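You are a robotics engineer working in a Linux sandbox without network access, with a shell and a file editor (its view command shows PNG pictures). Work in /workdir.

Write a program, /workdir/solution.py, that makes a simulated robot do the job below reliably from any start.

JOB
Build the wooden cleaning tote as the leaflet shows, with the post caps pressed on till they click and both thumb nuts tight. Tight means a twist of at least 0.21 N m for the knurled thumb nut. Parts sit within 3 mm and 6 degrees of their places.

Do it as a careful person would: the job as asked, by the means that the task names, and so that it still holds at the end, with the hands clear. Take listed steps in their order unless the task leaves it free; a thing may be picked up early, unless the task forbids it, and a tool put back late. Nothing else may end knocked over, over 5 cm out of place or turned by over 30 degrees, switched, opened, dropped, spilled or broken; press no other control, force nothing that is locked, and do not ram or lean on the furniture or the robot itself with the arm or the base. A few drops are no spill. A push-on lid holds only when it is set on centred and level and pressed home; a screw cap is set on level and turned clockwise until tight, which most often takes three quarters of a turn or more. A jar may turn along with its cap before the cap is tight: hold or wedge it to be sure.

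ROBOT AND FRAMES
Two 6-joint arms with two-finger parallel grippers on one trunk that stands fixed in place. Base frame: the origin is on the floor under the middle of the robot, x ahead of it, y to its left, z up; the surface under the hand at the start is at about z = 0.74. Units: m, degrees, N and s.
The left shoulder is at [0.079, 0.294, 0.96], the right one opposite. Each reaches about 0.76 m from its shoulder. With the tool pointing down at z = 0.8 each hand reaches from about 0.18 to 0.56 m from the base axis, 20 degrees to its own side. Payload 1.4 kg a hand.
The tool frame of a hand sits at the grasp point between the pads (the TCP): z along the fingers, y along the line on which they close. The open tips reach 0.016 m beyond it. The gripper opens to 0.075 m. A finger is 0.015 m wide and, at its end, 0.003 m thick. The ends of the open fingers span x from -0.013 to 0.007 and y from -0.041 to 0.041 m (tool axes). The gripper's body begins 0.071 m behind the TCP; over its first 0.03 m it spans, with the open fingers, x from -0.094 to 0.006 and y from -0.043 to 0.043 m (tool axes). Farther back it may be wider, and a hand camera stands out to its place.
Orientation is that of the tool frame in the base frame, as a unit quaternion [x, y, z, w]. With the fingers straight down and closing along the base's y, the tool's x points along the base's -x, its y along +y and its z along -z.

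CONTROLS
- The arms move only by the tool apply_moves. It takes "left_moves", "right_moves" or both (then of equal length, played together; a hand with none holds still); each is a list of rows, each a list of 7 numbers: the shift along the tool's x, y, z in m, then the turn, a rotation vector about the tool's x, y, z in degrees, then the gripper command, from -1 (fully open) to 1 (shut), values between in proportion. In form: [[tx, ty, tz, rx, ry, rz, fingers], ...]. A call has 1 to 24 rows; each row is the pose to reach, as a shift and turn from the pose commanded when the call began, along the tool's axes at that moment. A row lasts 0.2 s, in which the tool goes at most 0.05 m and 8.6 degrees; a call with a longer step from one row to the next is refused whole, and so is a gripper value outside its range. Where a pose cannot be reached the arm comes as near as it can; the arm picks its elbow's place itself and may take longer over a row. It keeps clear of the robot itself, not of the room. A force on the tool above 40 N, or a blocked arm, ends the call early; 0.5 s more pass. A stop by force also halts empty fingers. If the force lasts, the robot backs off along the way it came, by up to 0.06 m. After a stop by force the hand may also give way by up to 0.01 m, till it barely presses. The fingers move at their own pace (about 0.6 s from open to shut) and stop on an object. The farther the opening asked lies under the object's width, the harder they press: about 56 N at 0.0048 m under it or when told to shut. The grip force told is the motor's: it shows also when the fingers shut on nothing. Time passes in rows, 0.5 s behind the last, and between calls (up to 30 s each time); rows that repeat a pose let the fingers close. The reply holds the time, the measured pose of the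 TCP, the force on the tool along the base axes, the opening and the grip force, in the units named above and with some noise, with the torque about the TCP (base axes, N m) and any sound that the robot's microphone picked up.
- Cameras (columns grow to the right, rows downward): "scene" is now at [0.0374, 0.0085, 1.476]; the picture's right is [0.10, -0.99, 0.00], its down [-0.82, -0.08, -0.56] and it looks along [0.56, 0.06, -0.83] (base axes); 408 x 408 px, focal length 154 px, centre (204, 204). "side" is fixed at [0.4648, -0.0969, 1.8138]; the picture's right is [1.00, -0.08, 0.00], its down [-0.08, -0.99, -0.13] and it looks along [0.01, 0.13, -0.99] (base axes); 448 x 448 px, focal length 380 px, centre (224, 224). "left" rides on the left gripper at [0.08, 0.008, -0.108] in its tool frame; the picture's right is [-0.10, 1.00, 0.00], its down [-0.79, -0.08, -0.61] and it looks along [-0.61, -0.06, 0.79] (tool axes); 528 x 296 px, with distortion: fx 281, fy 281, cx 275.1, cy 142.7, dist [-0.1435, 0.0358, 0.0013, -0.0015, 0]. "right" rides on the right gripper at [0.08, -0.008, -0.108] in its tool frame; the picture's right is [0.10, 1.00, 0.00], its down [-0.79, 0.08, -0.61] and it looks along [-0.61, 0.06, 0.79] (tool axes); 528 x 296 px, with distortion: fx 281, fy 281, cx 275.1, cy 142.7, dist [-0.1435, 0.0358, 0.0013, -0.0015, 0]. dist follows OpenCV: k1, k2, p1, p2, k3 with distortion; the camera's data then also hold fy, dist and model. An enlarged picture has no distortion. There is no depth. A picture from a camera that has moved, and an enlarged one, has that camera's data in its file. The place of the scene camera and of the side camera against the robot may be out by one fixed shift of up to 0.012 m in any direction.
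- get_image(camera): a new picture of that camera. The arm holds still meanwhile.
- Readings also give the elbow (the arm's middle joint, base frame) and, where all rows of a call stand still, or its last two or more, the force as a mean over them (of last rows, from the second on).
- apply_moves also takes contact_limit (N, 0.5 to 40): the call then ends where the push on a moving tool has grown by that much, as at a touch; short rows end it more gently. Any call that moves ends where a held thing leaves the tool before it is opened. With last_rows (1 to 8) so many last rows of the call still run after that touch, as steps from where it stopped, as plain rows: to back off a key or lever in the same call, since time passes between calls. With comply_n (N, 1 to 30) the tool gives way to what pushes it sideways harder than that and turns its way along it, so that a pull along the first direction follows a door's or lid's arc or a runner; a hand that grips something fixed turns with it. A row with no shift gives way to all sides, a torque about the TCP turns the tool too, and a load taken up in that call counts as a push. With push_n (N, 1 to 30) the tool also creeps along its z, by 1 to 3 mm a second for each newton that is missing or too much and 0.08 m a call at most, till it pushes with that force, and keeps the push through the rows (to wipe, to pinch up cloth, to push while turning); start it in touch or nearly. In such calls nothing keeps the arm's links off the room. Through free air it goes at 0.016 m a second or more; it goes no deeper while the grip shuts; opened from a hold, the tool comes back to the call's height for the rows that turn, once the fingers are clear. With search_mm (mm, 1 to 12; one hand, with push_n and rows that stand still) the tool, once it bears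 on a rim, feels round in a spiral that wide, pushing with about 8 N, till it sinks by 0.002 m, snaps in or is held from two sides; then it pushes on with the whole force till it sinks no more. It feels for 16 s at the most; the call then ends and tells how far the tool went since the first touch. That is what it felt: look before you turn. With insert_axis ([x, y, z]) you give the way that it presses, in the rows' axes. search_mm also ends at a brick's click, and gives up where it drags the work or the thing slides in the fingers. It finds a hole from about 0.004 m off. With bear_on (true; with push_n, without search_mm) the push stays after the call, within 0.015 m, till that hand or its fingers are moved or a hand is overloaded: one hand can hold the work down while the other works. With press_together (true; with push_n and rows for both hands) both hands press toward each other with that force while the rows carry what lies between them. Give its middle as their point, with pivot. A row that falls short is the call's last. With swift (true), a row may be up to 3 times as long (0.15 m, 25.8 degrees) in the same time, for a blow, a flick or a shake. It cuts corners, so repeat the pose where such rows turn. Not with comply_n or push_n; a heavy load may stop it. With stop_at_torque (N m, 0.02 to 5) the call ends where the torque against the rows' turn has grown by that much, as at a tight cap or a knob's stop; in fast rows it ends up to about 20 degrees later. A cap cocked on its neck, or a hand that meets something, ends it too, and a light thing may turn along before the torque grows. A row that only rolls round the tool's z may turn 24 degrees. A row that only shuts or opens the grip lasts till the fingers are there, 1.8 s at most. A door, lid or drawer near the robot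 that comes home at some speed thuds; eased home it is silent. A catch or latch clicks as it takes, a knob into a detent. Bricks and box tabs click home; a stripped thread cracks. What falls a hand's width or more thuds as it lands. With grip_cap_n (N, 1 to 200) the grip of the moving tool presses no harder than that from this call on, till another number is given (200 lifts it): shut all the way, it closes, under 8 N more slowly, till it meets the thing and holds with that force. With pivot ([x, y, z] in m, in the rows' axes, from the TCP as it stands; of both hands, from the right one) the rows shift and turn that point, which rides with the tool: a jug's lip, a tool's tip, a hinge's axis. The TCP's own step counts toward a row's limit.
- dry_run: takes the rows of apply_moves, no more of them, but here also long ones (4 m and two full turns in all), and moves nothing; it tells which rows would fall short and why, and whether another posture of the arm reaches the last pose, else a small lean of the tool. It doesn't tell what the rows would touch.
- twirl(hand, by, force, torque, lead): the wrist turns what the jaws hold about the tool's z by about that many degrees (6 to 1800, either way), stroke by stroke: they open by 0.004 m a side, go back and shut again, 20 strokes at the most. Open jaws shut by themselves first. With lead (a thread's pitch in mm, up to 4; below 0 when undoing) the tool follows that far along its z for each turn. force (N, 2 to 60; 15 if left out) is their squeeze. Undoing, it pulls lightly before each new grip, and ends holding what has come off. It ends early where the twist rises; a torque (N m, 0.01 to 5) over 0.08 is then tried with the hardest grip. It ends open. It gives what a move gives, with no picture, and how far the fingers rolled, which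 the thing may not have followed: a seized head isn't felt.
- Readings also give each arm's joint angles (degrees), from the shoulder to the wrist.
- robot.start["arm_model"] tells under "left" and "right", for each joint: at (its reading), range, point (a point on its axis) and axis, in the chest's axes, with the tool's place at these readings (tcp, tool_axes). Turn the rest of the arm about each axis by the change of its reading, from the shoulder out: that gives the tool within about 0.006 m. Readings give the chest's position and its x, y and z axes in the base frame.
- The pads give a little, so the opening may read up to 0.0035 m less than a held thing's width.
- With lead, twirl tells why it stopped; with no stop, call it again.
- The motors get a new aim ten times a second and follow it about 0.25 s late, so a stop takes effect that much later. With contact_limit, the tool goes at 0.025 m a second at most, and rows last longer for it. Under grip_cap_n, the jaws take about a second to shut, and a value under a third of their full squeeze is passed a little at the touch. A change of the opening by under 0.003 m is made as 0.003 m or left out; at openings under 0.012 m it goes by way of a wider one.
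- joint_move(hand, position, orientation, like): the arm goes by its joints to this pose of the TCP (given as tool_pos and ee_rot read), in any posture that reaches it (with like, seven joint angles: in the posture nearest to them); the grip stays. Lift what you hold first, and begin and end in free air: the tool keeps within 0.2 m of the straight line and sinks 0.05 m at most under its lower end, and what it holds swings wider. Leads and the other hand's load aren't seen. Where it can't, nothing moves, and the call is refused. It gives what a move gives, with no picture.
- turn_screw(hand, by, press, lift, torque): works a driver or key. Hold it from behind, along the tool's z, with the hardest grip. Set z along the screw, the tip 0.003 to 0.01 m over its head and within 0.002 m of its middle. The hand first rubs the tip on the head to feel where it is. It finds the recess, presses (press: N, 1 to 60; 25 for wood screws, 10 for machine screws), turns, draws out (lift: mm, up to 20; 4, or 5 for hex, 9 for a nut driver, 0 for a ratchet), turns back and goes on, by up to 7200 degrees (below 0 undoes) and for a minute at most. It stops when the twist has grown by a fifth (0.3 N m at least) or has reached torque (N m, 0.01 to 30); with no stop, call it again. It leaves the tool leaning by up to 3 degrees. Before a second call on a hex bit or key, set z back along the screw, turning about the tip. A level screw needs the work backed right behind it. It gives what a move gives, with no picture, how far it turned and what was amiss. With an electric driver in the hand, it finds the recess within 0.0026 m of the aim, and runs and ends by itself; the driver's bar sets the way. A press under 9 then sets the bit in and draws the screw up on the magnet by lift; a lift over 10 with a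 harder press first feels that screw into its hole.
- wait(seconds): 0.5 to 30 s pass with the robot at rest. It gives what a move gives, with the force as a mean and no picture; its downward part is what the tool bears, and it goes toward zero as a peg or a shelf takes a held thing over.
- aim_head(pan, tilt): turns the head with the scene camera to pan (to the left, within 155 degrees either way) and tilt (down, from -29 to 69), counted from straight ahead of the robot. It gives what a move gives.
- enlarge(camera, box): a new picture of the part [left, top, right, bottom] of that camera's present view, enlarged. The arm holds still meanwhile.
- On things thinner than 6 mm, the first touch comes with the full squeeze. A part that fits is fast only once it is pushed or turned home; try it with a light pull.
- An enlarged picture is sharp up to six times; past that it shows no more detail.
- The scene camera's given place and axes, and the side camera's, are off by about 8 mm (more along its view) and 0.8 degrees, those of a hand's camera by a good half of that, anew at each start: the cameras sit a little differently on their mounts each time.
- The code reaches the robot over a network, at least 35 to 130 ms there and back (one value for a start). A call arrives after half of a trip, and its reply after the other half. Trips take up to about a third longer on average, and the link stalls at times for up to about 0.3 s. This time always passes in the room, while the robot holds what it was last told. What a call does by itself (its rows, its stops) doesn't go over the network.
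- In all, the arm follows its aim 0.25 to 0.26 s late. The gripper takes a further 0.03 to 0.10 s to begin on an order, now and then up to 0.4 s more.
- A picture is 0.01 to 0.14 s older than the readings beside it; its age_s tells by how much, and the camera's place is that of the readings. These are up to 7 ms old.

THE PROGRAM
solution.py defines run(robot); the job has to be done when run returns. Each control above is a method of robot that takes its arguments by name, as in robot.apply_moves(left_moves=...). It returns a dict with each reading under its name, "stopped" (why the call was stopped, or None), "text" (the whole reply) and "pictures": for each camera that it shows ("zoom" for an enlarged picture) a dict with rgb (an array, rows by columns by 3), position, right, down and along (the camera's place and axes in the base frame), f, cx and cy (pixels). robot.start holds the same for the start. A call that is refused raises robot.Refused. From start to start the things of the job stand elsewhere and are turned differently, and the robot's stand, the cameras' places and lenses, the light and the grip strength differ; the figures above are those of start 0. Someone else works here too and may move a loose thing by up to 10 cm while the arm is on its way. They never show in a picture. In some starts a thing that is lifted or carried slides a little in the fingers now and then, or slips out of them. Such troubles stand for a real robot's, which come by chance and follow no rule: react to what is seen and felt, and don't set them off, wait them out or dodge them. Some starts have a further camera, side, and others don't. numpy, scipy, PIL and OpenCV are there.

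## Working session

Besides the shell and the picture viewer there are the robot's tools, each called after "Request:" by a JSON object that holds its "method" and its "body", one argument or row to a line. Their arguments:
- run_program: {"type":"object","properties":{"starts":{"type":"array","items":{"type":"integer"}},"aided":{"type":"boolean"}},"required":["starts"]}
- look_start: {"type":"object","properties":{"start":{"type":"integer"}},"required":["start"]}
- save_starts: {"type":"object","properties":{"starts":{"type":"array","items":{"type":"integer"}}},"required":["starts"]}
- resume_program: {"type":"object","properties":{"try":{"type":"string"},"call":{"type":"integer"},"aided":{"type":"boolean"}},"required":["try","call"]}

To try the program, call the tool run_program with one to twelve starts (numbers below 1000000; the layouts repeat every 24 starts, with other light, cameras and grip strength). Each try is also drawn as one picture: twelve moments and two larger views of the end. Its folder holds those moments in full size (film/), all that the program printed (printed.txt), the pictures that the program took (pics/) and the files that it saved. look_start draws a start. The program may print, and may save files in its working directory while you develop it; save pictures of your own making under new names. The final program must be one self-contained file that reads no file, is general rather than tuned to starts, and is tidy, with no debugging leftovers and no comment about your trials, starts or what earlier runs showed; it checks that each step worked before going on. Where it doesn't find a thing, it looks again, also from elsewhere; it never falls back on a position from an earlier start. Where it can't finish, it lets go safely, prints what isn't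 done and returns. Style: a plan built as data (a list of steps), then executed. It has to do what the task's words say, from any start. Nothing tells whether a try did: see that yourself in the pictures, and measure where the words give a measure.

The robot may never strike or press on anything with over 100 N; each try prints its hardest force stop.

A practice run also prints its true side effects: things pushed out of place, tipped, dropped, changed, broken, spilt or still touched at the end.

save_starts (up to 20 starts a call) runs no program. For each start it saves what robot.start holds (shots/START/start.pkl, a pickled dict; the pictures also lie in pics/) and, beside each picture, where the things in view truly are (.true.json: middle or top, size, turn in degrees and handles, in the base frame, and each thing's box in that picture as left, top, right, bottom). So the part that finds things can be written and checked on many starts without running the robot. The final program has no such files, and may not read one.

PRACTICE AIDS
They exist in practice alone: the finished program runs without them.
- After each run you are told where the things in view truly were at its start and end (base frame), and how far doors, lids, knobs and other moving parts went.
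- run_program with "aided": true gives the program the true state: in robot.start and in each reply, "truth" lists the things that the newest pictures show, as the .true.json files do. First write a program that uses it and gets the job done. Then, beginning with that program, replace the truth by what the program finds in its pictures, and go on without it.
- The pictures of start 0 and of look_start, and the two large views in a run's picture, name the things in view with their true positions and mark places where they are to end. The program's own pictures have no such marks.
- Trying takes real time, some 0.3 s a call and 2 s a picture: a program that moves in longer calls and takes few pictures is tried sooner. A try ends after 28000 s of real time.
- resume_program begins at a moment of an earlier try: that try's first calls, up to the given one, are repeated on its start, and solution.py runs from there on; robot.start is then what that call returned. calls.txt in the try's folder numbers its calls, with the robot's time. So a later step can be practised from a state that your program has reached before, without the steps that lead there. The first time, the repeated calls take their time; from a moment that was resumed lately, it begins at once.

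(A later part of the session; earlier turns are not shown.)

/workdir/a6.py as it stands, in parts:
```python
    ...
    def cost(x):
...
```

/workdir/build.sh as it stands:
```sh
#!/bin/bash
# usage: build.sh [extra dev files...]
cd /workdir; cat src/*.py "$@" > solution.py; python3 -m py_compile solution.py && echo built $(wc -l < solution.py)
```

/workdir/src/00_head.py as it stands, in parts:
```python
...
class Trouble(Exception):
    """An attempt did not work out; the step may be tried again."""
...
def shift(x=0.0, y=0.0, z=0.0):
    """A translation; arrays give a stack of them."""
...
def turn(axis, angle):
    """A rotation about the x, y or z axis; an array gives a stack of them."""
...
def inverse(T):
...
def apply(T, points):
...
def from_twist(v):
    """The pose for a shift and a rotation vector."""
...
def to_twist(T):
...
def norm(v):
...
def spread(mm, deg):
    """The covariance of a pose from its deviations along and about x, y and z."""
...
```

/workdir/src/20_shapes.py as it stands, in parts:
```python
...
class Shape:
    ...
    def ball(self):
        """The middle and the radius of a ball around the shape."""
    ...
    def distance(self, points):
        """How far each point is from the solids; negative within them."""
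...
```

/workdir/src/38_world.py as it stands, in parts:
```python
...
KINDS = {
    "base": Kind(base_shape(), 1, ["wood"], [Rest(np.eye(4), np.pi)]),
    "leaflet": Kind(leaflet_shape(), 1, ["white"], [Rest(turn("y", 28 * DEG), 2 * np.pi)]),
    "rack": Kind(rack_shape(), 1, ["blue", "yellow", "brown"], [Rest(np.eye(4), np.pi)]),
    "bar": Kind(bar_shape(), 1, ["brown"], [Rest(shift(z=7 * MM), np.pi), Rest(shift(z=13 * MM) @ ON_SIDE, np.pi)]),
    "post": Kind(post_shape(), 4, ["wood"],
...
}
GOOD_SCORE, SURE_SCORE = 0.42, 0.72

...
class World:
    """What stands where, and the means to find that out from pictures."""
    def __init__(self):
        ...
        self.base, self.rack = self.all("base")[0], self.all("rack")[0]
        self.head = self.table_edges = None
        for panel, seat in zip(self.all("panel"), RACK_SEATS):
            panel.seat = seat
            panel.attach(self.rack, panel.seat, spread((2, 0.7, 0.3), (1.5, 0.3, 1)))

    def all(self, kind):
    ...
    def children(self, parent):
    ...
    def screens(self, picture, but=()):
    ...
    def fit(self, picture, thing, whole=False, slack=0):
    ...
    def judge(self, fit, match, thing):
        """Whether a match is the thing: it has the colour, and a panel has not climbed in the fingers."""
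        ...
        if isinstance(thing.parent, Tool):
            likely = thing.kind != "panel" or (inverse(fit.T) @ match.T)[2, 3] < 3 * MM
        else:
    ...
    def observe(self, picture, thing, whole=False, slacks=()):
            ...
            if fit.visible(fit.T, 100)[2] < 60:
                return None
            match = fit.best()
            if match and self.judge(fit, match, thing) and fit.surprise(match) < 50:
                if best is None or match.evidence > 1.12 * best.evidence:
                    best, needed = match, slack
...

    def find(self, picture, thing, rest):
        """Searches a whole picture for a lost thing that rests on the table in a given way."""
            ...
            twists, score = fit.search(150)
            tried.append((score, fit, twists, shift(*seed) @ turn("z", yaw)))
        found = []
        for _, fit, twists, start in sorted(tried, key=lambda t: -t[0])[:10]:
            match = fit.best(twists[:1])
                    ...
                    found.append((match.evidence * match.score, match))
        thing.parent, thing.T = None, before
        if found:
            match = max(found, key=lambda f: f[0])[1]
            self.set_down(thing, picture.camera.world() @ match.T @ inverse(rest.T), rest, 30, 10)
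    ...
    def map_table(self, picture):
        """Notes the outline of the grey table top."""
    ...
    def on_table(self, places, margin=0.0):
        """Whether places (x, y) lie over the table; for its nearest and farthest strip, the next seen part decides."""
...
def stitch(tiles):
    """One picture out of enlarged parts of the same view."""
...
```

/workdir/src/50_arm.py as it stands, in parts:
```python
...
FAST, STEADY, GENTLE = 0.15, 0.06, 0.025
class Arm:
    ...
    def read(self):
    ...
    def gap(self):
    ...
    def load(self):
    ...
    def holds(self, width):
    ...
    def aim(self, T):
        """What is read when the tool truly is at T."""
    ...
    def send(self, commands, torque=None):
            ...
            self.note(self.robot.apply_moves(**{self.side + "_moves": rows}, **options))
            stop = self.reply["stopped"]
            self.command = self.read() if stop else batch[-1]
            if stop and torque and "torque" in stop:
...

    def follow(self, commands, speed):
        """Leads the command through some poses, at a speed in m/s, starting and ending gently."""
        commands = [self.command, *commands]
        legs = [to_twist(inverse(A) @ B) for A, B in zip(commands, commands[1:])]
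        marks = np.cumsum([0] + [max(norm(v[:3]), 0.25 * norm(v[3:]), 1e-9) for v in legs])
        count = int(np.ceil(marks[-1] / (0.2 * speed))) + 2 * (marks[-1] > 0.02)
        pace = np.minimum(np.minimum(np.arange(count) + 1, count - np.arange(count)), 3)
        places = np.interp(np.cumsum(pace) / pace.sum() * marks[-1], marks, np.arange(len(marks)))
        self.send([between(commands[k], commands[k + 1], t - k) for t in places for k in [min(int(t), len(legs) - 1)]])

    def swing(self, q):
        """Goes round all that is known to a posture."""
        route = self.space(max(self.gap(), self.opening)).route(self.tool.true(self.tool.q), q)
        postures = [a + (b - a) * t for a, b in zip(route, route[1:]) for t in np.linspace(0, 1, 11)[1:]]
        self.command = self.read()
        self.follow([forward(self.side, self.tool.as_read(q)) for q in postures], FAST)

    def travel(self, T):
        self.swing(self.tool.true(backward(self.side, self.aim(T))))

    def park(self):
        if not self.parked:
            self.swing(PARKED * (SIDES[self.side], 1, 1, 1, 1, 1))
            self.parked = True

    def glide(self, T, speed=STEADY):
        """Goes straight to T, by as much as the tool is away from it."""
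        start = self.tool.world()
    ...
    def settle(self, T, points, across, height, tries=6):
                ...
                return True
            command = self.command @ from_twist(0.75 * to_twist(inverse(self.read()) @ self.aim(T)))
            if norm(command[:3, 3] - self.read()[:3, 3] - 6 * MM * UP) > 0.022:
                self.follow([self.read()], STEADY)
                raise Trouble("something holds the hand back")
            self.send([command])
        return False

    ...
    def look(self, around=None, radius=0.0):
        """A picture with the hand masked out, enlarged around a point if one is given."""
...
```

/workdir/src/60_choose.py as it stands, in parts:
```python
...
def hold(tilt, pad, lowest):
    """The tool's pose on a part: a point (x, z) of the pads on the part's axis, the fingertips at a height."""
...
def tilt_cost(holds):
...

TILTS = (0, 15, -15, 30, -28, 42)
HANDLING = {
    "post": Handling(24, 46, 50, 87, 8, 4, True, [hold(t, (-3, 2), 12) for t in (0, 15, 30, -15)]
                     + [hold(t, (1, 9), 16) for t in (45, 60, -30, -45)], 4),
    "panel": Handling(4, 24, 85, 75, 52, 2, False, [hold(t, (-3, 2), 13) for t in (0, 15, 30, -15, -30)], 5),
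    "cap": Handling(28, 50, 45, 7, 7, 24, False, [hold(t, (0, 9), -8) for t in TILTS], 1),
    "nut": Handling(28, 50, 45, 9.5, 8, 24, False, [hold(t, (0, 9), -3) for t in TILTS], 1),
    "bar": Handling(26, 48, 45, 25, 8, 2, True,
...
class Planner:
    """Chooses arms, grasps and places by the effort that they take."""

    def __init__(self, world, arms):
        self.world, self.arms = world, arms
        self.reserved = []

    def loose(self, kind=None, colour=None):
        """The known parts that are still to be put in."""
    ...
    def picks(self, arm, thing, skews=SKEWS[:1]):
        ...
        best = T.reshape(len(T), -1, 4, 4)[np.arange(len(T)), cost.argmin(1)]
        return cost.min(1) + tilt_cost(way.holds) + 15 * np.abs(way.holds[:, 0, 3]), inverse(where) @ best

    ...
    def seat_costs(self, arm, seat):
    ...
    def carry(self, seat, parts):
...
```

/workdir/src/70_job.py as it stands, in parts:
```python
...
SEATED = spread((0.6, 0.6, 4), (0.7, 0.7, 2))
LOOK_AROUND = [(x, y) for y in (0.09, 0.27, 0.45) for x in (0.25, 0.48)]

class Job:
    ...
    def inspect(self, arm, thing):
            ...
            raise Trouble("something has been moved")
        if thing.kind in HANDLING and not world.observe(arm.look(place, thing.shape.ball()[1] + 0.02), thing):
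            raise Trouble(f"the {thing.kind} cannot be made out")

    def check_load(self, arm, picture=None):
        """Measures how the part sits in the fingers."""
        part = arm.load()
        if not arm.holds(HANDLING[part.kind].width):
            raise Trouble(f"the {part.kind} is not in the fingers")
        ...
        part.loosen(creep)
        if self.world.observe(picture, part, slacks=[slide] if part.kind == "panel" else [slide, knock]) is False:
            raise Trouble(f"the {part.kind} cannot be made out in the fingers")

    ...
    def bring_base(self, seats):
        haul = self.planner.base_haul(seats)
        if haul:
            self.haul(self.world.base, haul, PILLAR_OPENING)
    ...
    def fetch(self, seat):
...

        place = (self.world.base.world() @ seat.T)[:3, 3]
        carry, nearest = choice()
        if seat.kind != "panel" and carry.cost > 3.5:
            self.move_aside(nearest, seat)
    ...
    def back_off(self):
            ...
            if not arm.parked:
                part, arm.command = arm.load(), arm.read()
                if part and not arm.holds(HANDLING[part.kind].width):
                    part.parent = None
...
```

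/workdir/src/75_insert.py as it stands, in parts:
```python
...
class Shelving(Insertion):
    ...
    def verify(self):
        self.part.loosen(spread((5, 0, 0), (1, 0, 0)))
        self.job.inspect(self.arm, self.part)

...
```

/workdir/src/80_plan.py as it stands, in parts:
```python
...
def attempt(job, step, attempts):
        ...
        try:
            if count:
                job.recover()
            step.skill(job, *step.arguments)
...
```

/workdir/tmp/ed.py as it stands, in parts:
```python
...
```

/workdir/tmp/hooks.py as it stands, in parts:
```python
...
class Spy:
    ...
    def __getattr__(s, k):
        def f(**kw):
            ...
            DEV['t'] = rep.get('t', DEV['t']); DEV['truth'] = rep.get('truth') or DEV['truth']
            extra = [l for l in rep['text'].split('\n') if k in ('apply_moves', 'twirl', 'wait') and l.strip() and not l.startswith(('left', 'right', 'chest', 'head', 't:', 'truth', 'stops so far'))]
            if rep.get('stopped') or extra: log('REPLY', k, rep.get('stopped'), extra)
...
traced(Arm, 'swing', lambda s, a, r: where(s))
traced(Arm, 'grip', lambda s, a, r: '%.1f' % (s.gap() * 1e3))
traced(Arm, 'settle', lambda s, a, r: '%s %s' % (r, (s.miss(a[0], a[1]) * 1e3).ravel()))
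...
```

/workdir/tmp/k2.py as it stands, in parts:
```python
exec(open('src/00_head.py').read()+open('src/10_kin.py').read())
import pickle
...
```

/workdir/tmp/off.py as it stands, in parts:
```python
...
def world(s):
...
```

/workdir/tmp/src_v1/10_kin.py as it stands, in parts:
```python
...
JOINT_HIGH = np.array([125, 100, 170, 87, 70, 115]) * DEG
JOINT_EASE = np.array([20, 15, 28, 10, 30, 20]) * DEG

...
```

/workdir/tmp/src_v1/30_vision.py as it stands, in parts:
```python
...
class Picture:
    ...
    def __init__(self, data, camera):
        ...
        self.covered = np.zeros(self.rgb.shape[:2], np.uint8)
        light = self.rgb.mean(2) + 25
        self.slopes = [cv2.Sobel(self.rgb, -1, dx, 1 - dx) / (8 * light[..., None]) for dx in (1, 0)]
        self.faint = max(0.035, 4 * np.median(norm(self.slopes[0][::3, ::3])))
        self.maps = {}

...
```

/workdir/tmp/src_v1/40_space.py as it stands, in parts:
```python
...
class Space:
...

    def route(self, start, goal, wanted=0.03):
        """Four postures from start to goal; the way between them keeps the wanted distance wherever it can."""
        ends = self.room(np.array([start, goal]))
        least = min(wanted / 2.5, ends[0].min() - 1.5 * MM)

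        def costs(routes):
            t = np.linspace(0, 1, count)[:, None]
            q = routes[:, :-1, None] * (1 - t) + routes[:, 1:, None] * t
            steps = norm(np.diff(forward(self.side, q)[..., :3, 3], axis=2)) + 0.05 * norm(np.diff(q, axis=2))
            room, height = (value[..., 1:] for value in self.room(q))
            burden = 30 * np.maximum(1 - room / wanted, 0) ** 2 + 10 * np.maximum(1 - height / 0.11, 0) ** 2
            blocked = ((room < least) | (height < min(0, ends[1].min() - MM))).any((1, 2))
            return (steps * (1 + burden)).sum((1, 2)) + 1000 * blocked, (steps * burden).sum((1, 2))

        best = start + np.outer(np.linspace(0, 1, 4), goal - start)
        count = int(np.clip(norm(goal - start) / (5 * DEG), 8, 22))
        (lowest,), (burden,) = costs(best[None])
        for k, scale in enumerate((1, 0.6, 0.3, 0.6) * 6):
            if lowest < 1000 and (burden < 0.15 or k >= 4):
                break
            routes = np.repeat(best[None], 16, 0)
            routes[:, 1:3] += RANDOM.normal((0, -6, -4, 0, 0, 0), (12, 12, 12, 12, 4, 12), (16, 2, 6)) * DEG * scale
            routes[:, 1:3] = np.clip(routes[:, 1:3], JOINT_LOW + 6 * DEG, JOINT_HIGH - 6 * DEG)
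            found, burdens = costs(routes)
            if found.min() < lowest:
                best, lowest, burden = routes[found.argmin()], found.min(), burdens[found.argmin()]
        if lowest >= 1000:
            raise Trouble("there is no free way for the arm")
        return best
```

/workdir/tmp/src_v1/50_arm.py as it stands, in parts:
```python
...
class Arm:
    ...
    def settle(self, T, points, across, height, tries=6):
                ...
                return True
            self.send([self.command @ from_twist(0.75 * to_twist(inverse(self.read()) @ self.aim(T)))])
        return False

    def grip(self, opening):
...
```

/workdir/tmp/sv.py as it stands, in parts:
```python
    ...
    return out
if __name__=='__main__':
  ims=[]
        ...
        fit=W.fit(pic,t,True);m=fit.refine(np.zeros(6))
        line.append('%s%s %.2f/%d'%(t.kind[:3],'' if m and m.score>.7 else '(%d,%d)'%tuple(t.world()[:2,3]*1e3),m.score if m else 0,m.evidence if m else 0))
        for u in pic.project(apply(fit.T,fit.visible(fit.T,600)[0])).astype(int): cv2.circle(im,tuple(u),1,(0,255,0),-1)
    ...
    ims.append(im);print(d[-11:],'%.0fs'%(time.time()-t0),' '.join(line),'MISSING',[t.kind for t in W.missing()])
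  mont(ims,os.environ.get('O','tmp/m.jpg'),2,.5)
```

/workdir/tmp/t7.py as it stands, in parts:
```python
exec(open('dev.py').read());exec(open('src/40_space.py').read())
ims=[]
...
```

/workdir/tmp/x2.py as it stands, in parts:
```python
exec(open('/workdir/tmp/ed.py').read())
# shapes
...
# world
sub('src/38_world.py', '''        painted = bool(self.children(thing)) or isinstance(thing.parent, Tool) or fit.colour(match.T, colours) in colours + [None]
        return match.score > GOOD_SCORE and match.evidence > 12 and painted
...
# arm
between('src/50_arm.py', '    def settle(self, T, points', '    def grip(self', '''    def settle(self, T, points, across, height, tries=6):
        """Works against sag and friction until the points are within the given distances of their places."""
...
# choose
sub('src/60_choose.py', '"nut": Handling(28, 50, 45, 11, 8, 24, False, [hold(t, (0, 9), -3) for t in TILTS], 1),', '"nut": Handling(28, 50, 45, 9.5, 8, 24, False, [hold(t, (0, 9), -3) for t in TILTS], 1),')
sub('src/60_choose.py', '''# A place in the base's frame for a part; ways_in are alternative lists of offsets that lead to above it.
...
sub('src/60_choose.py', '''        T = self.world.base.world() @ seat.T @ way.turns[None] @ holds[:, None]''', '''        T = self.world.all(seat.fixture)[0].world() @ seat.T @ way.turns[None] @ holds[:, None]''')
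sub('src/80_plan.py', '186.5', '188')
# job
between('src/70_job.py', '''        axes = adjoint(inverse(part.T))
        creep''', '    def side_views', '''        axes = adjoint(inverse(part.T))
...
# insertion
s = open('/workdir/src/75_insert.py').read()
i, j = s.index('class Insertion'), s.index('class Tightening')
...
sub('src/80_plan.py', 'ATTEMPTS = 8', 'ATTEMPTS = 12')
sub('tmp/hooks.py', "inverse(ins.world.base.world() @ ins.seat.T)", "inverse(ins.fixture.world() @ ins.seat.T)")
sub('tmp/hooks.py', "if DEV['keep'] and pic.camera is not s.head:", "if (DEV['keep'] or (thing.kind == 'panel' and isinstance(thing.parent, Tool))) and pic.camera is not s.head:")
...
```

```bash
cd /workdir && cat > tmp/e6.py <<'E'
exec(open('/workdir/tmp/ed.py').read())
# --- route with room
between('src/40_space.py','    def route(self','\n\n# ---' if 0 else '        if lowest >= 1000:','''    def route(self, start, goal, wanted=0.03):
        """Four postures from start to goal; the way between them keeps the wanted distance wherever it can."""
        ends = np.array([start, goal])
        (end_room, end_height), end_places = self.room(ends), forward(self.side, ends)[:, :3, 3]
        least = min(wanted / 2.5, end_room.min() - 1.5 * MM)

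        def costs(routes):
            t = np.linspace(0, 1, count)[:, None]
            q = routes[:, :-1, None] * (1 - t) + routes[:, 1:, None] * t
            places = forward(self.side, q)[..., :3, 3]
            steps = norm(np.diff(places, axis=2)) + 0.05 * norm(np.diff(q, axis=2))
            room, height = (value[..., 1:] for value in self.room(q))
            needed = (end_room - 3 * MM + 0.2 * norm(places[..., 1:, None, :] - end_places)).min(-1)
            lack = np.maximum(np.minimum(needed, 0.9 * wanted) - room, 0).max((1, 2))
            burden = 30 * np.maximum(1 - room / wanted, 0) ** 2 + 10 * np.maximum(1 - height / 0.11, 0) ** 2
            burden = (steps * burden).sum((1, 2))
            blocked = ((room < least) | (height < min(0, end_height.min() - MM))).any((1, 2))
            return np.c_[steps.sum((1, 2)) + burden + 300 * lack + 1000 * blocked, burden, lack]

        best = start + np.outer(np.linspace(0, 1, 4), goal - start)
        count = int(np.clip(norm(goal - start) / (5 * DEG), 8, 22))
        lowest, burden, lack = costs(best[None])[0]
        for k, scale in enumerate((1, 0.6, 0.3, 0.6) * 6):
            if lowest < 1000 and lack < k * 0.3 * MM + 1e-6 and (burden < 0.15 or k >= 4):
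                break
            routes = np.repeat(best[None], 16, 0)
            routes[:, 1:3] += RANDOM.normal((0, -6, -4, 0, 0, 0), (12, 12, 12, 12, 4, 12), (16, 2, 6)) * DEG * scale
            routes[:, 1:3] = np.clip(routes[:, 1:3], JOINT_LOW + JOINT_SPARE, JOINT_HIGH - JOINT_SPARE)
            found = costs(routes)
            if found[:, 0].min() < lowest:
                best, (lowest, burden, lack) = routes[found[:, 0].argmin()], found[found[:, 0].argmin()]
''')
sub('src/10_kin.py','JOINT_EASE =','JOINT_SPARE = np.array([8, 8, 14, 8, 8, 8]) * DEG\nJOINT_EASE =')
# --- arm
sub('src/50_arm.py','''            stop = self.reply["stopped"]
''','''            stop = self.reply["stopped"] or ("out of reach" in self.reply["text"] and "at the end of its reach")
''')
between('src/50_arm.py','    def follow(self','    def travel(','''    def follow(self, commands, speed):
        """Leads the command through some poses, at one speed in m/s or one for each, starting and ending gently."""
        commands = [self.command, *commands]
        legs = np.array([to_twist(inverse(A) @ B) for A, B in zip(commands, commands[1:])])
        lengths = np.maximum(norm(legs[:, :3]), 0.25 * norm(legs[:, 3:])) + 1e-9
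        marks = np.r_[0, np.cumsum(lengths / speed)]
        count = int(np.ceil(marks[-1] / 0.2)) + 2 * (lengths.sum() > 0.02)
        pace = np.minimum(np.minimum(np.arange(count) + 1, count - np.arange(count)), 3)
        places = np.interp(np.cumsum(pace) / pace.sum() * marks[-1], marks, np.arange(len(marks)))
        self.send([between(commands[k], commands[k + 1], t - k) for t in places for k in [min(int(t), len(legs) - 1)]])

    def keep_up(self, most):
        """Takes the push off and gives up if the hand trails its command by more than friction explains."""
        if norm(self.command[:3, 3] - self.read()[:3, 3] - 3 * MM * UP) > most:
            self.follow([self.read()], STEADY)
            raise Trouble("something holds the hand back")

    def swing(self, q):
        """Goes round all that is known to a posture, the slower the less room there is."""
        space = self.space(max(self.gap(), self.opening))
        route = space.route(self.tool.true(self.tool.q), q)
        postures = np.linspace(route[:-1], route[1:], 11, axis=1)[:, 1:].reshape(-1, 6)
        self.command = self.read()
        self.follow(forward(self.side, self.tool.as_read(postures)), np.clip(4.5 * space.room(postures)[0], STEADY, FAST))
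        self.keep_up(0.03)

''')
sub('src/50_arm.py','''            command = self.command @ from_twist(0.75 * to_twist(inverse(self.read()) @ self.aim(T)))
            if norm(command[:3, 3] - self.read()[:3, 3] - 6 * MM * UP) > 0.022:
                self.follow([self.read()], STEADY)
                raise Trouble("something holds the hand back")
            self.send([command])
''','''            self.send([self.command @ from_twist(0.75 * to_twist(inverse(self.read()) @ self.aim(T)))])
            self.keep_up(0.022)
''')
# --- finding
sub('src/30_vision.py','''        light = self.rgb.mean(2)
        if "white" in colours:
            near[colours.index("white")] &= light > 1.25 * np.median(light)
        return cv2.erode(np.uint8(np.any(near, 0) & (self.covered == 0)), np.ones((3, 3)))''','''        light = self.rgb.mean(2) / np.median(self.rgb)
        lit = [mask & (light > (1.25 if c == "white" else 0.3)) for c, mask in zip(colours, near)]
        return cv2.erode(np.uint8(np.any(lit, 0) & (self.covered == 0)), np.ones((3, 3)))''')
sub('src/38_world.py','GOOD_SCORE, SURE_SCORE = 0.42, 0.72','GOOD_SCORE, NEW_SCORE, SURE_SCORE = 0.42, 0.58, 0.72')
sub('src/38_world.py','''        self.head = self.table_edges = None
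''','''        self.head = self.table_edges = None
        self.vacated = []
''')
sub('src/38_world.py','''                return None
            thing.parent = None
''','''                return None
            self.vacated.append((thing.kind, thing.world()[:2, 3]))
            thing.parent = None
''')
sub('src/38_world.py','[2, 3] < 3 * MM','[2, 3] < 4.5 * MM')
between('src/38_world.py','        found = []\n        for _, fit, twists','        thing.parent, thing.T = None, before','''        matches = [(fit, fit.best(twists[:1])) for _, fit, twists in sorted(tried, key=lambda t: -t[0])[:10]]
        found = [match for fit, match in matches if match and self.believable(fit, match, thing)]
''')
sub('src/38_world.py','tried.append((score, fit, twists, shift(*seed) @ turn("z", yaw)))','tried.append((score, fit, twists))')
sub('src/38_world.py','match = max(found, key=lambda f: f[0])[1]','match = max(found, key=lambda match: match.evidence * match.score)')
sub('src/38_world.py','    def find(self, picture','''    def believable(self, fit, match, thing):
        """Whether a match may be a lost thing; where one was missed before, it has to be a plain one."""
        core, place = apply(match.T, fit.shape.core), (fit.picture.camera.world() @ match.T)[:2, 3]
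        doubt = any(kind == thing.kind and norm(place - old) < 0.04 for kind, old in self.vacated)
        taken = any((other.distance(apply(inverse(T), core)) < 4 * MM).any() for other, T in fit.others)
        return (match.score > (SURE_SCORE if doubt and not self.children(thing) else NEW_SCORE) and not taken
                and self.on_table(place, -0.02) and self.judge(fit, match, thing)
                and (not len(core) or fit.colour(match.T, ()) is not None))

    def find(self, picture''')
# --- choices
sub('src/60_choose.py','''[hold(t, (-3, 2), 13) for t in (0, 15, 30, -15, -30)], 5),''','''
                      [shift(x * MM) @ hold(t, (-3, 2), 13) for t, x in PANEL_HOLDS], 5),'''.replace('\n','\n',1))
sub('src/60_choose.py','TILTS = (0, 15, -15, 30, -28, 42)\n','''TILTS = (0, 15, -15, 30, -28, 42)
# Tilts, and places along a panel from which the hand's camera still sees its lower corner.
PANEL_HOLDS = ((0, -8), (15, -16), (30, -25), (-15, 0), (-30, 0))
''')
sub('src/60_choose.py','False, \n','False,\n')
sub('src/60_choose.py','-8) for t in TILTS], 1)','-8) for t in TILTS], 2)')
sub('src/60_choose.py','-3) for t in TILTS], 1)','-3) for t in TILTS], 2)')
sub('src/60_choose.py','''        self.reserved = []
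''','''        self.reserved = []
        self.whim = 0
''')
sub('src/60_choose.py','''        return cost.min(1) + tilt_cost(way.holds) + 15 * np.abs(way.holds[:, 0, 3]), inverse(where) @ best''','''        extra = tilt_cost(way.holds) + 15 * np.abs(way.holds[:, 0, 3]) + self.whim * RANDOM.random(len(T))
        return cost.min(1) + extra, inverse(where) @ best''')
sub('src/60_choose.py','"""Chooses arms, grasps and places by the effort that they take."""','"""Chooses arms, grasps and places by the effort that they take; with some whim, the choice of grasps varies."""')
sub('src/80_plan.py','''            if count:
''','''            job.planner.whim = 0.4 * max(0, count - 2)
            if count:
''')
# --- job
sub('src/70_job.py','''        if thing.kind in HANDLING and not world.observe(arm.look(place, thing.shape.ball()[1] + 0.02), thing):
            raise Trouble(f"the {thing.kind} cannot be made out")''','''        if thing.kind in HANDLING:
            picture = arm.look(place, thing.shape.ball()[1] + 0.02)
            if not world.observe(picture, thing, slacks=[IN_SLOT] if root is world.rack else []):
                raise Trouble(f"the {thing.kind} cannot be made out")''')
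sub('src/70_job.py','LOOK_AROUND =','IN_SLOT = spread((10, 1, 0.5), (3, 0.5, 1.5))\nLOOK_AROUND =')
sub('src/70_job.py','''        if self.world.observe(picture, part, slacks=[slide] if part.kind == "panel" else [slide, knock]) is False:
''','''        tiers = [[slide], [knock]] if part.kind == "panel" else [[slide, knock]]
        if all(self.world.observe(picture, part, slacks=slacks) is False for slacks in tiers):
''')
sub('src/70_job.py','''                part, arm.command = arm.load(), arm.read()
''','''                part = arm.load()
''')
sub('src/70_job.py','''        if seat.kind != "panel" and carry.cost > 3.5:''','''        if seat.kind != "panel" and carry.cost > 3.5 + self.planner.whim:''')
sub('src/70_job.py','''        place = (self.world.base.world() @ seat.T)[:3, 3]
        carry, nearest''','''        if all(np.isinf(self.planner.seat_costs(arm, seat)).all() for arm in self.arms):
            self.bring_base(SEATS)
        place = (self.world.base.world() @ seat.T)[:3, 3]
        carry, nearest''')
sub('src/70_job.py','''        haul = self.planner.base_haul(seats)
''','''        filled = [part.seat for part in self.world.children(self.world.base)]
        haul = self.planner.base_haul([seat for seat in seats if not any(T is seat.T for T in filled)])
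''')
sub('src/75_insert.py','''        self.part.loosen(spread((5, 0, 0), (1, 0, 0)))
''','')
# --- hooks
sub('tmp/hooks.py','''not l.startswith(('left', 'right', 'chest', 'head', 't:', 'truth', 'stops so far'))]''','''not l.startswith(('left_', 'right_', 'chest', 'head', 't:', 'truth', 'stops so far', 'left joints allow', 'right joints allow'))]''')
sub('tmp/hooks.py','''traced(Arm, 'grip',''','''_route = Space.route
def route(s, a, b, **k):
    r = _route(s, a, b, **k); q = np.linspace(r[:-1], r[1:], 31, axis=1).reshape(-1, 6); room = s.room(q)[0] * 1e3
    log('  route room %.0f mid %.0f %.0f' % (room[0], room[12:-12].min(), room[-1]), 'via', (r[1:3] / DEG).round().astype(int).ravel()); return r
Space.route = route
traced(Arm, 'grip',''')
E
python3 tmp/e6.py && ./build.sh tmp/hooks.py && grep -n "panel\": Handling" -A2 src/60_choose.py && (OMP_NUM_THREADS=1 python3 tmp/r1.py | sed -n '/----/,$p' | head -6 &  OMP_NUM_THREADS=1 python3 tmp/sv.py runs/015_start{4,2}; wait)
```

```text
built 2342
39:    "panel": Handling(4, 24, 85, 75, 52, 2, False,
40-                      [shift(x * MM) @ hold(t, (-3, 2), 13) for t, x in PANEL_HOLDS], 5),
41-    "cap": Handling(28, 50, 45, 7, 7, 24, False, [hold(t, (0, 9), -8) for t in TILTS], 2),
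----
[-32.1  20.5  70.   66.7   5.2 -69.  -57.8  34.3  53.3  64.5   1.2 -19.2] 21.7 at 287 [35.8 15. ]
[-30.5  14.8  65.8  79.   -6.3 -65.1 -53.4  40.1  46.   70.    2.3 -11.1] 19.6 at 287 [35.8 15. ]
[-19.4  11.1  67.1  63.7   4.2 -71.9 -54.6  42.8  46.   66.9  -0.3 -23.9] 21.0 at 287 [35.8 15. ]
[-44.6  -5.9  88.4  52.8  -6.5 -59.  -57.2  37.6  46.   75.7   3.3 -31.3] 19.6 at 287 [35.8 15. ]
[-20.3  14.5  74.2  68.6   5.  -62.8 -46.3  27.9  56.   50.7  -4.8 -11.4] 24.5 at 287 [35.8 15. ]
/015_start4 26s bas 0.81/1970 lea 0.88/396 rac 0.77/1583 bar 0.85/326 pos 0.77/357 nut 0.87/107 nut 0.86/100 cap 0.85/138 cap 0.84/132 cap 0.85/126 cap 0.84/105 MISSING ['post', 'post', 'post']
/015_start2 29s bas 0.87/2176 lea 0.88/425 rac 0.79/2118 bar(627,-35) 0.69/204 pos 0.91/522 pos 0.89/503 pos 0.79/451 pos(333,-439) 0.68/294 nut 0.84/111 nut 0.86/105 cap 0.87/134 cap 0.88/126 cap 0.86/113 cap 0.86/110 MISSING []
```

```bash
cd /workdir && cat > tmp/sv2.py <<'E'
import sys;sys.argv=sys.argv[:2];d=sys.argv[1]
exec(open('/workdir/tmp/sv.py').read().split("if __name__")[0])
W=World();data=stitch(tiles(d))
W.head=Camera(W.belief,W.floor,camera_pose(data),spread((6,6,9),.6));pic=Picture(data,W.head);W.map_table(pic)
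for k in ('base','leaflet','rack','bar'): t=W.all(k)[0];W.find(pic,t,KINDS[k].rests[0])
seeds=W.seeds(pic,'post',.04,.0195);print(len(seeds),np.array(seeds).ravel()*1e3)
im=np.ascontiguousarray(data['rgb'][:,:,::-1].astype(np.uint8));m=pic.painted(['wood']);im2=im.copy();im2[m>0]=(255,0,255)
for u in pic.project(apply(inverse(W.head.world()),np.c_[seeds,np.full(len(seeds),.78)])).astype(int): cv2.circle(im2,tuple(u),3,(0,255,0),-1)
cv2.imwrite('tmp/m.jpg',im2)
_b=World.believable
def b(s,fit,m,t):
    r=_b(s,fit,m,t);print('  ',(W.head.world()@m.T)[:3,3]*1e3,'%.2f'%m.score,r,fit.colour(m.T,['wood']));return r
World.believable=b
print(W.find(pic,W.all('post')[0],KINDS['post'].rests[0]))
print(W.find(pic,W.all('post')[1],KINDS['post'].rests[0]))
E
OMP_NUM_THREADS=1 python3 tmp/sv2.py runs/015_start4
```

```text
40 [ 263.3  575.2  301.7  575.2  302.4  593.8  282.3  575.3  321.8  594.7  341.   594.8  321.8  575.2  341.   575.3  360.9  594.8  360.8  575.2  399.1  575.1  398.8  594.7  379.7  575.3  244.6  572.2
  379.7  594.7  418.6  594.7  418.9  575.2  437.8  575.3  456.8  594.5  456.8  575.2  496.6  575.3  476.4  575.2  437.4  594.4  517.5  575.2  476.6  594.1  574.9  575.4  496.6  593.7  517.3  593.5
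  536.8  575.2  554.7  575.2  595.6  575.3  615.1  575.4  634.7  575.1  575.4  592.9  419.7 -107.1  671.8  575.4  692.5  575.1  732.   575.4  536.6  593.4  283.1  590.1]
   [ 494.8 -389.   780.7] 0.78 True wood
   [ 494.8 -389.   780.7] 0.78 True wood
   [ 504.4 -398.9  781. ] 0.61 True wood
   [163.1 546.2 780.9] 0.18 False wood
   [265.2 545.1 780.6] 0.20 False white
   [265.4 545.3 780.6] 0.27 False white
   [259.9 534.4 780.7] 0.16 False white
   [238.4 541.6 781. ] 0.28 False wood
   [241.7 551.5 780.8] 0.21 False wood
   [257.5 525.6 780.6] 0.27 False white
True
   [265.  545.4 780.6] 0.27 False white
   [162.8 546.3 780.7] 0.18 False wood
   [265.8 547.5 780.6] 0.22 False white
   [261.6 537.  780.4] 0.25 False white
   [257.7 527.1 780.5] 0.27 False white
   [259.5 531.6 780.6] 0.27 False white
   [160.8 542.3 780.8] 0.22 False wood
   [236.9 538.9 780.7] 0.28 False wood
   [263.  533.  780.5] 0.14 False white
   [240.9 549.2 780.5] 0.25 False wood
False
```

View /workdir/tmp/m.jpg

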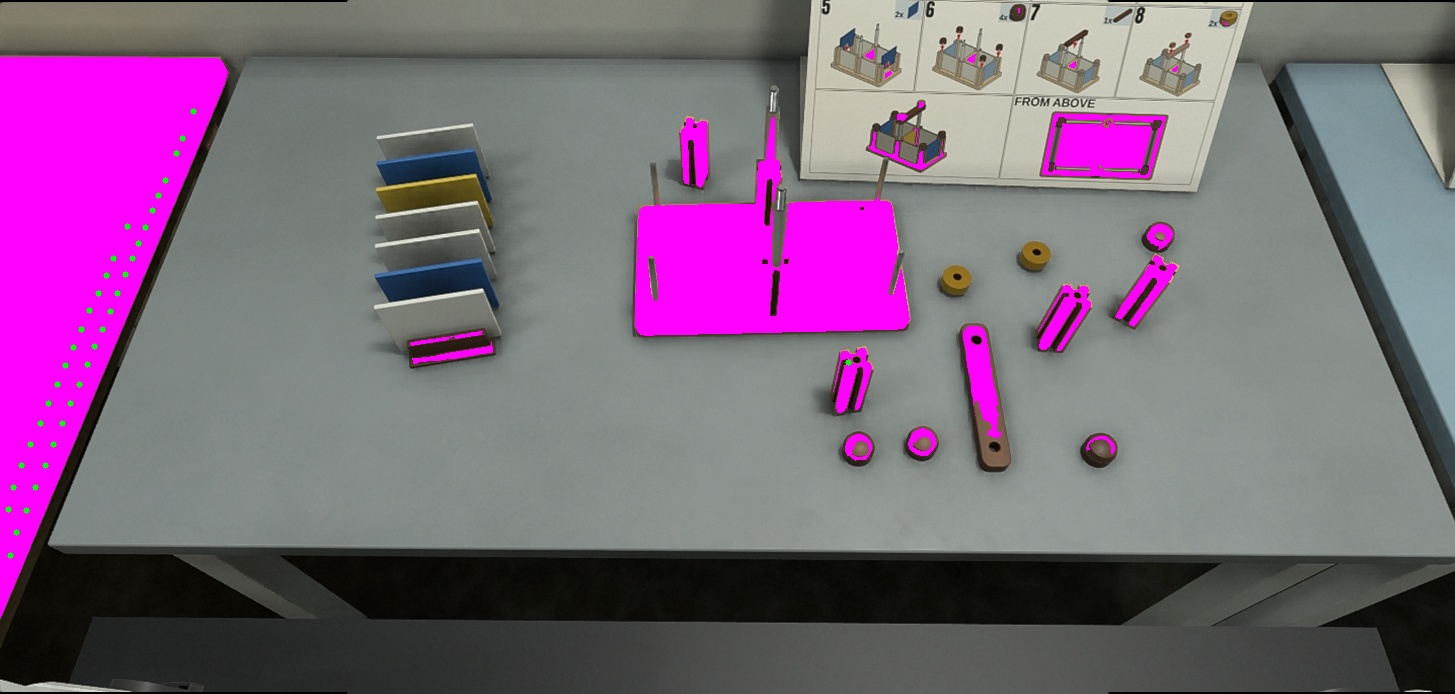

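```bash
cd /workdir && cat > tmp/e7.py <<'E'
exec(open('/workdir/tmp/ed.py').read())
between('src/38_world.py','        u = np.argwhere(picture.painted','        _, index, counts','''        patches = cv2.connectedComponents(picture.painted(KINDS[kind].colours))[1][::3, ::3]
        u, patches = np.argwhere(patches)[:, ::-1] * 3.0, patches[patches > 0]
        if not len(u):
            return []
        camera, rays = inverse(self.table.world()) @ picture.camera.world(), picture.rays(u)
        fall = np.minimum(rays @ camera[2, :3], -1e-3)[:, None]
        places = apply(camera, rays * (height - camera[2, 3]) / fall)[:, :2]
        ok = self.on_table(places, -0.015)
        ok &= (np.bincount(patches, ok) > 0.4 * np.bincount(patches))[patches]
        ok &= picture.shows(rays * -camera[2, 3] / fall, self.screens(picture), 2 * MM)
''')
E
python3 tmp/e7.py; (OMP_NUM_THREADS=1 O=tmp/m2.jpg python3 tmp/sv.py runs/015_start{0,1,2,6} runs/014_start3 > tmp/o1.txt &  OMP_NUM_THREADS=1 python3 tmp/sv.py runs/015_start{4,7,8,10} runs/014_start5; wait; cat tmp/o1.txt) | sed 's/\/[0-9]* / /g'; ./build.sh tmp/hooks.py
```

```text
/015_start4 16s bas 0.81 lea 0.88 rac 0.77 bar 0.84 pos 0.89 pos 0.86 pos 0.86 pos 0.77 nut 0.86 nut 0.86 cap 0.85 cap 0.84 cap 0.85 cap 0.85 MISSING []
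/015_start7 18s bas 0.82 lea 0.91 rac 0.75 bar 0.88 pos 0.90 pos 0.87 pos 0.84 pos 0.86 nut 0.80 nut 0.86 cap 0.87 cap 0.82 cap 0.86 cap 0.85 MISSING []
/015_start8 21s bas 0.89 lea 0.86 rac 0.85 bar 0.90 pos 0.90 pos 0.87 pos 0.88 pos 0.87 nut 0.84 nut 0.81 cap 0.89 cap 0.87 cap 0.87 cap 0.87 MISSING []
015_start10 13s bas 0.86 lea 0.93 rac 0.82 bar 0.94 pos 0.91 pos 0.88 pos 0.85 pos 0.76 nut 0.92 nut 0.89 cap 0.89 cap 0.87 cap 0.88 cap 0.86 MISSING []
/014_start5 19s bas 0.86 lea 0.87 rac 0.84 bar 0.90 pos 0.83 pos 0.87 pos 0.79 pos 0.78 nut 0.89 nut 0.88 cap 0.88 cap 0.87 cap 0.88 cap 0.87 MISSING []
/015_start0 16s bas 0.87 lea 0.92 rac 0.82 bar 0.92 pos 0.92 pos 0.92 pos 0.93 pos 0.87 nut 0.90 nut 0.89 cap 0.90 cap 0.89 cap 0.88 cap 0.86 MISSING []
/015_start1 23s bas 0.84 lea 0.85 rac 0.84 bar 0.89 pos 0.88 pos 0.80 pos 0.84 pos 0.79 nut 0.82 nut 0.85 cap 0.85 cap 0.87 cap 0.87 cap 0.90 MISSING []
/015_start2 14s bas 0.87 lea 0.88 rac 0.79 bar(628,-36) 0.69 pos 0.91 pos 0.92 pos 0.88 pos 0.79 nut 0.84 nut 0.85 cap 0.87 cap 0.88 cap 0.86 cap 0.86 MISSING []
/015_start6 13s bas 0.80 lea 0.86 rac 0.80 bar 0.90 pos 0.88 pos 0.84 pos 0.82 pos 0.77 nut 0.88 nut 0.87 cap 0.87 cap 0.83 cap 0.85 cap 0.87 MISSING []
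/014_start3 14s bas 0.84 lea 0.91 rac 0.88 bar 0.90 pos 0.88 nut 0.91 nut 0.84 cap 0.87 cap 0.88 cap 0.89 cap 0.88 MISSING ['post', 'post', 'post']
built 2345
```

View /workdir/tmp/m2.jpg

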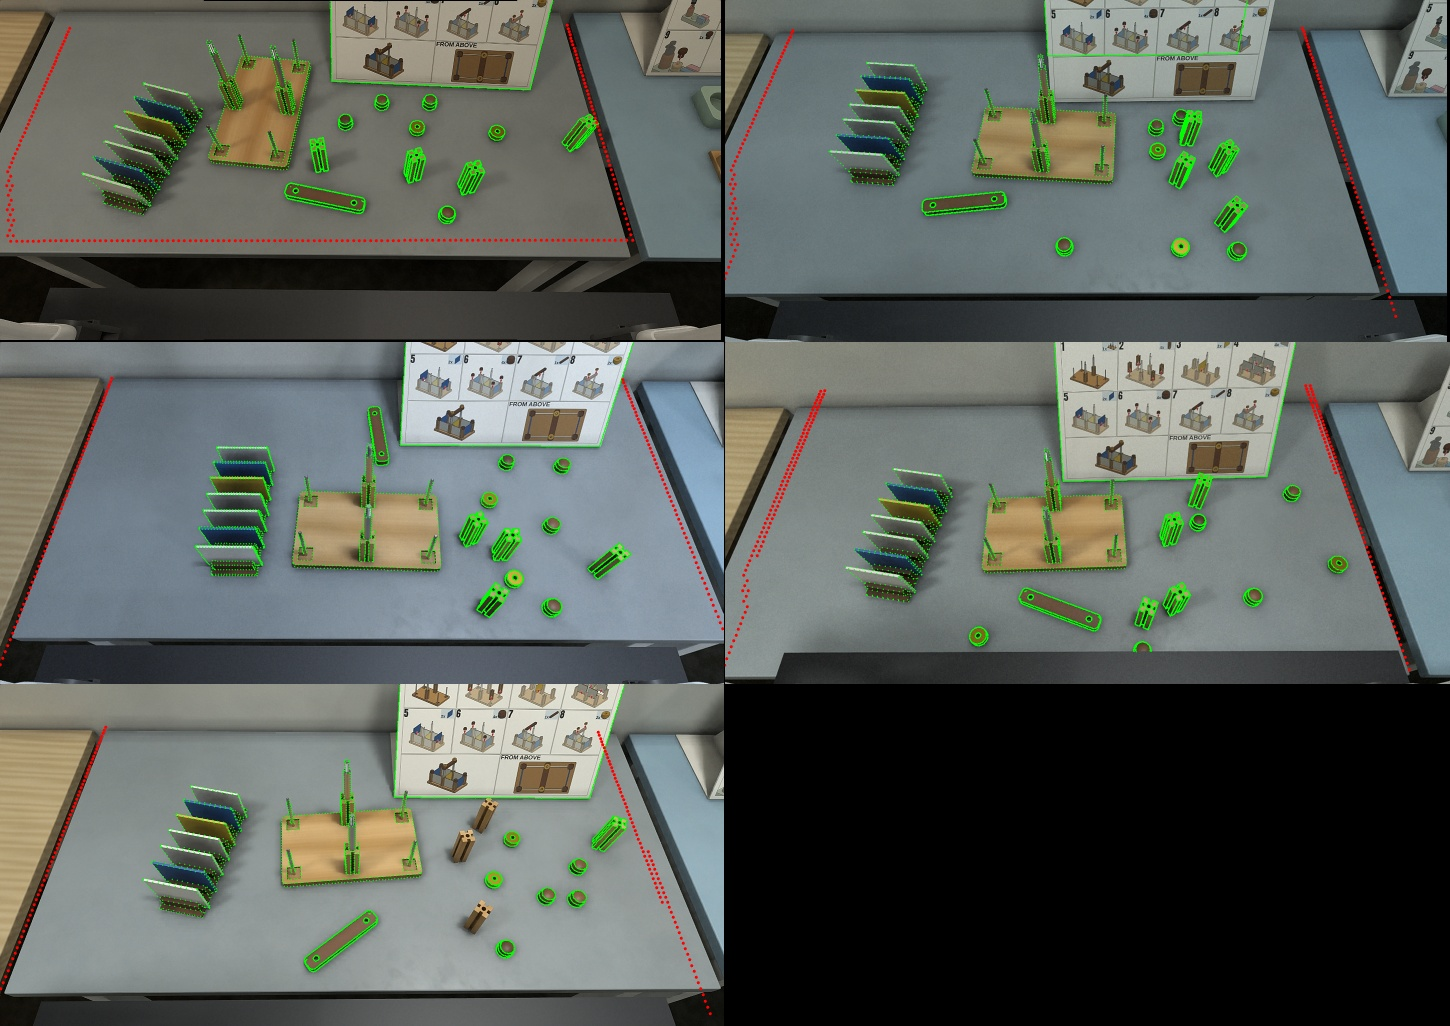

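```bash
cd /workdir && grep "find post" runs/014_start3/out.txt | head -5; OMP_NUM_THREADS=1 python3 tmp/sv2.py runs/014_start3 | cut -c1-200 | head -30
```

```text
[  11   10]  find post True [ 312.6 -212.9  779.2] (1.8)
[  11   10]  find post True [ 485.8 -492.3  779.1] (1.9)
[  11   10]  find post True [ 455.2 -204.7  779.1] (2.0)
[  11   10]  find post False  (1.7)
[  11   10]  find post True [ 544.6 -265.9  751. ] (3.2)
40 [283.2 575.2 302.9 575.1 322.2 575.2 341.6 575.2 361.7 575.3 361.3 594.3 341.2 594.2 419.  575.  399.8 594.8 322.3 593.7 419.9 594.2 380.5 594.4 380.7 575.1 398.8 575.2 439.5 594.4 459.1 594.7 439.
 575.1 478.9 594.8 459.  575.2 263.6 572.2 479.  575.2 517.1 575.3 516.7 594.6 575.  575.3 575.3 594.7 497.7 575.5 497.8 595.  536.3 595.  536.6 575.3 596.1 575.4 554.9 594.6 554.8 575.3 596.2 595.2
 652.2 575.4 615.8 594.8 615.8 575.4 652.3 594.8 711.6 575.4 672.7 594.8 673.1 575.4]
   [ 486.7 -492.5  778.6] 0.87 True wood
   [ 486.6 -492.5  778.8] 0.87 True wood
   [ 497.7 -488.8  779.1] 0.40 False wood
   [171.9 555.9 779.2] 0.24 False wood
   [190.2 565.  779.4] 0.22 False wood
   [230.8 596.6 779.3] 0.28 False None
   [226.2 588.9 779.4] 0.33 False None
   [249.8 594.2 779.3] 0.24 False wood
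   [714.  556.6 779.1] 0.22 False white
   [242.4 601.2 779.4] 0.33 False None
True
   [198.1 551.9 779.1] 0.26 False white
   [222.8 591.5 779.2] 0.37 False None
   [202.7 591.2 779.3] 0.54 False None
   [233.2 602.2 779.2] 0.27 False None
   [224.6 594.7 779.2] 0.28 False None
   [250.3 593.2 779.3] 0.20 False wood
   [222.7 591.4 779.3] 0.37 False None
   [712.3 555.5 779.1] 0.22 False white
   [181.7 563.1 779.3] 0.21 False wood
   [229.4 601.9 779.3] 0.39 False None
False
```

```bash
cd /workdir && cat > tmp/e8.py <<'E'
exec(open('/workdir/tmp/ed.py').read())
between('src/38_world.py','        places = apply(camera, rays * (height','        ok &= picture.shows(rays','''        places, below = (apply(camera, rays * (z - camera[2, 3]) / fall)[:, :2] for z in (height, 0))
        ok = self.on_table(places, -0.015) & (np.bincount(patches, self.on_table(below)) > 0.3 * np.bincount(patches))[patches]
''')
between('src/38_world.py','            tried.append((score, fit, twists))','        thing.parent, thing.T = None, before','''            tried += [(score, fit, twist, fit.T @ from_twist(twist)) for twist in twists[:1]]
        found, done = [], np.zeros((0, 8, 3))
        for _, fit, twist, T in sorted(tried, key=lambda t: -t[0]):
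            corners = apply(T, shape.corners())
            if len(done) < 12 and (norm(done - corners).max(1) > cell / 4).all():
                done, match = np.vstack([done, [corners]]), fit.best([twist])
                found += [match] if match and self.believable(fit, match, thing) else []
''')
sub('tmp/sv.py',"'' if m and m.score>.7 else","'' if m and m.score>.7 and t.kind!='leaflet' else")
E
python3 tmp/e8.py; (OMP_NUM_THREADS=1 O=tmp/m2.jpg python3 tmp/sv.py runs/015_start{0,1,2,6} runs/014_start3 runs/013_start1 > tmp/o1.txt &  OMP_NUM_THREADS=1 python3 tmp/sv.py runs/015_start{4,7,8,10} runs/014_start5; wait; cat tmp/o1.txt) | sed 's/\/[0-9]* / /g'; ./build.sh tmp/hooks.py
```

```text
/015_start4 23s bas 0.81 lea(659,-287) 0.88 bar 0.85 pos 0.86 pos 0.89 pos 0.86 pos 0.77 nut 0.86 nut 0.87 cap 0.85 cap 0.84 cap 0.85 cap 0.85 MISSING ['rack']
/015_start7 20s bas 0.82 lea(647,-136) 0.91 bar 0.88 pos 0.89 pos 0.87 pos 0.84 pos 0.86 nut 0.80 nut 0.85 cap 0.87 cap 0.83 cap 0.86 cap 0.85 MISSING ['rack']
/015_start8 17s bas 0.89 lea(593,-192) 0.86 rac 0.85 bar 0.90 pos 0.90 pos 0.87 pos 0.88 pos 0.87 nut 0.84 nut 0.81 cap 0.89 cap 0.87 cap 0.87 cap 0.87 MISSING []
015_start10 17s bas 0.87 lea(789,-148) 0.91 rac 0.81 bar 0.94 pos 0.91 pos 0.85 pos 0.88 pos 0.76 nut 0.92 nut 0.90 cap 0.89 cap 0.88 cap 0.89 cap 0.87 MISSING []
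/014_start5 14s bas 0.86 lea(546,-128) 0.87 rac 0.84 bar 0.90 pos 0.83 pos 0.87 pos 0.79 pos 0.78 nut 0.89 nut 0.88 cap 0.87 cap 0.87 cap 0.88 cap 0.88 MISSING []
/015_start0 17s bas 0.87 lea(624,-139) 0.92 rac 0.83 bar 0.92 pos 0.92 pos 0.92 pos 0.93 pos 0.87 nut 0.90 nut 0.89 cap 0.90 cap 0.89 cap 0.88 cap 0.86 MISSING []
/015_start1 27s bas 0.84 lea(718,-117) 0.85 rac 0.84 bar 0.89 pos 0.88 pos 0.84 pos 0.80 pos 0.79 nut 0.82 nut 0.84 cap 0.85 cap 0.87 cap 0.87 cap 0.90 MISSING []
/015_start2 16s bas 0.87 lea(604,-292) 0.88 rac 0.79 bar(627,-35) 0.69 pos 0.91 pos 0.92 pos 0.88 pos 0.79 nut 0.84 nut 0.85 cap 0.87 cap 0.88 cap 0.85 cap 0.86 MISSING []
/015_start6 13s bas 0.80 lea(538,-146) 0.86 rac 0.80 bar 0.90 pos 0.87 pos 0.83 pos 0.82 pos 0.77 nut 0.89 nut 0.86 cap 0.87 cap 0.83 cap 0.85 cap 0.87 MISSING []
/014_start3 17s bas 0.84 lea(724,-307) 0.81 rac 0.88 bar 0.90 pos 0.90 pos 0.88 pos 0.88 pos 0.80 nut 0.91 nut 0.85 cap 0.87 cap 0.88 cap 0.89 cap 0.88 MISSING []
/013_start1 17s bas 0.83 lea(591,-127) 0.91 rac 0.84 bar 0.89 pos 0.87 pos 0.84 pos 0.80 pos 0.78 nut 0.85 nut 0.81 cap 0.85 cap 0.86 cap 0.87 cap 0.88 MISSING []
built 2348
```

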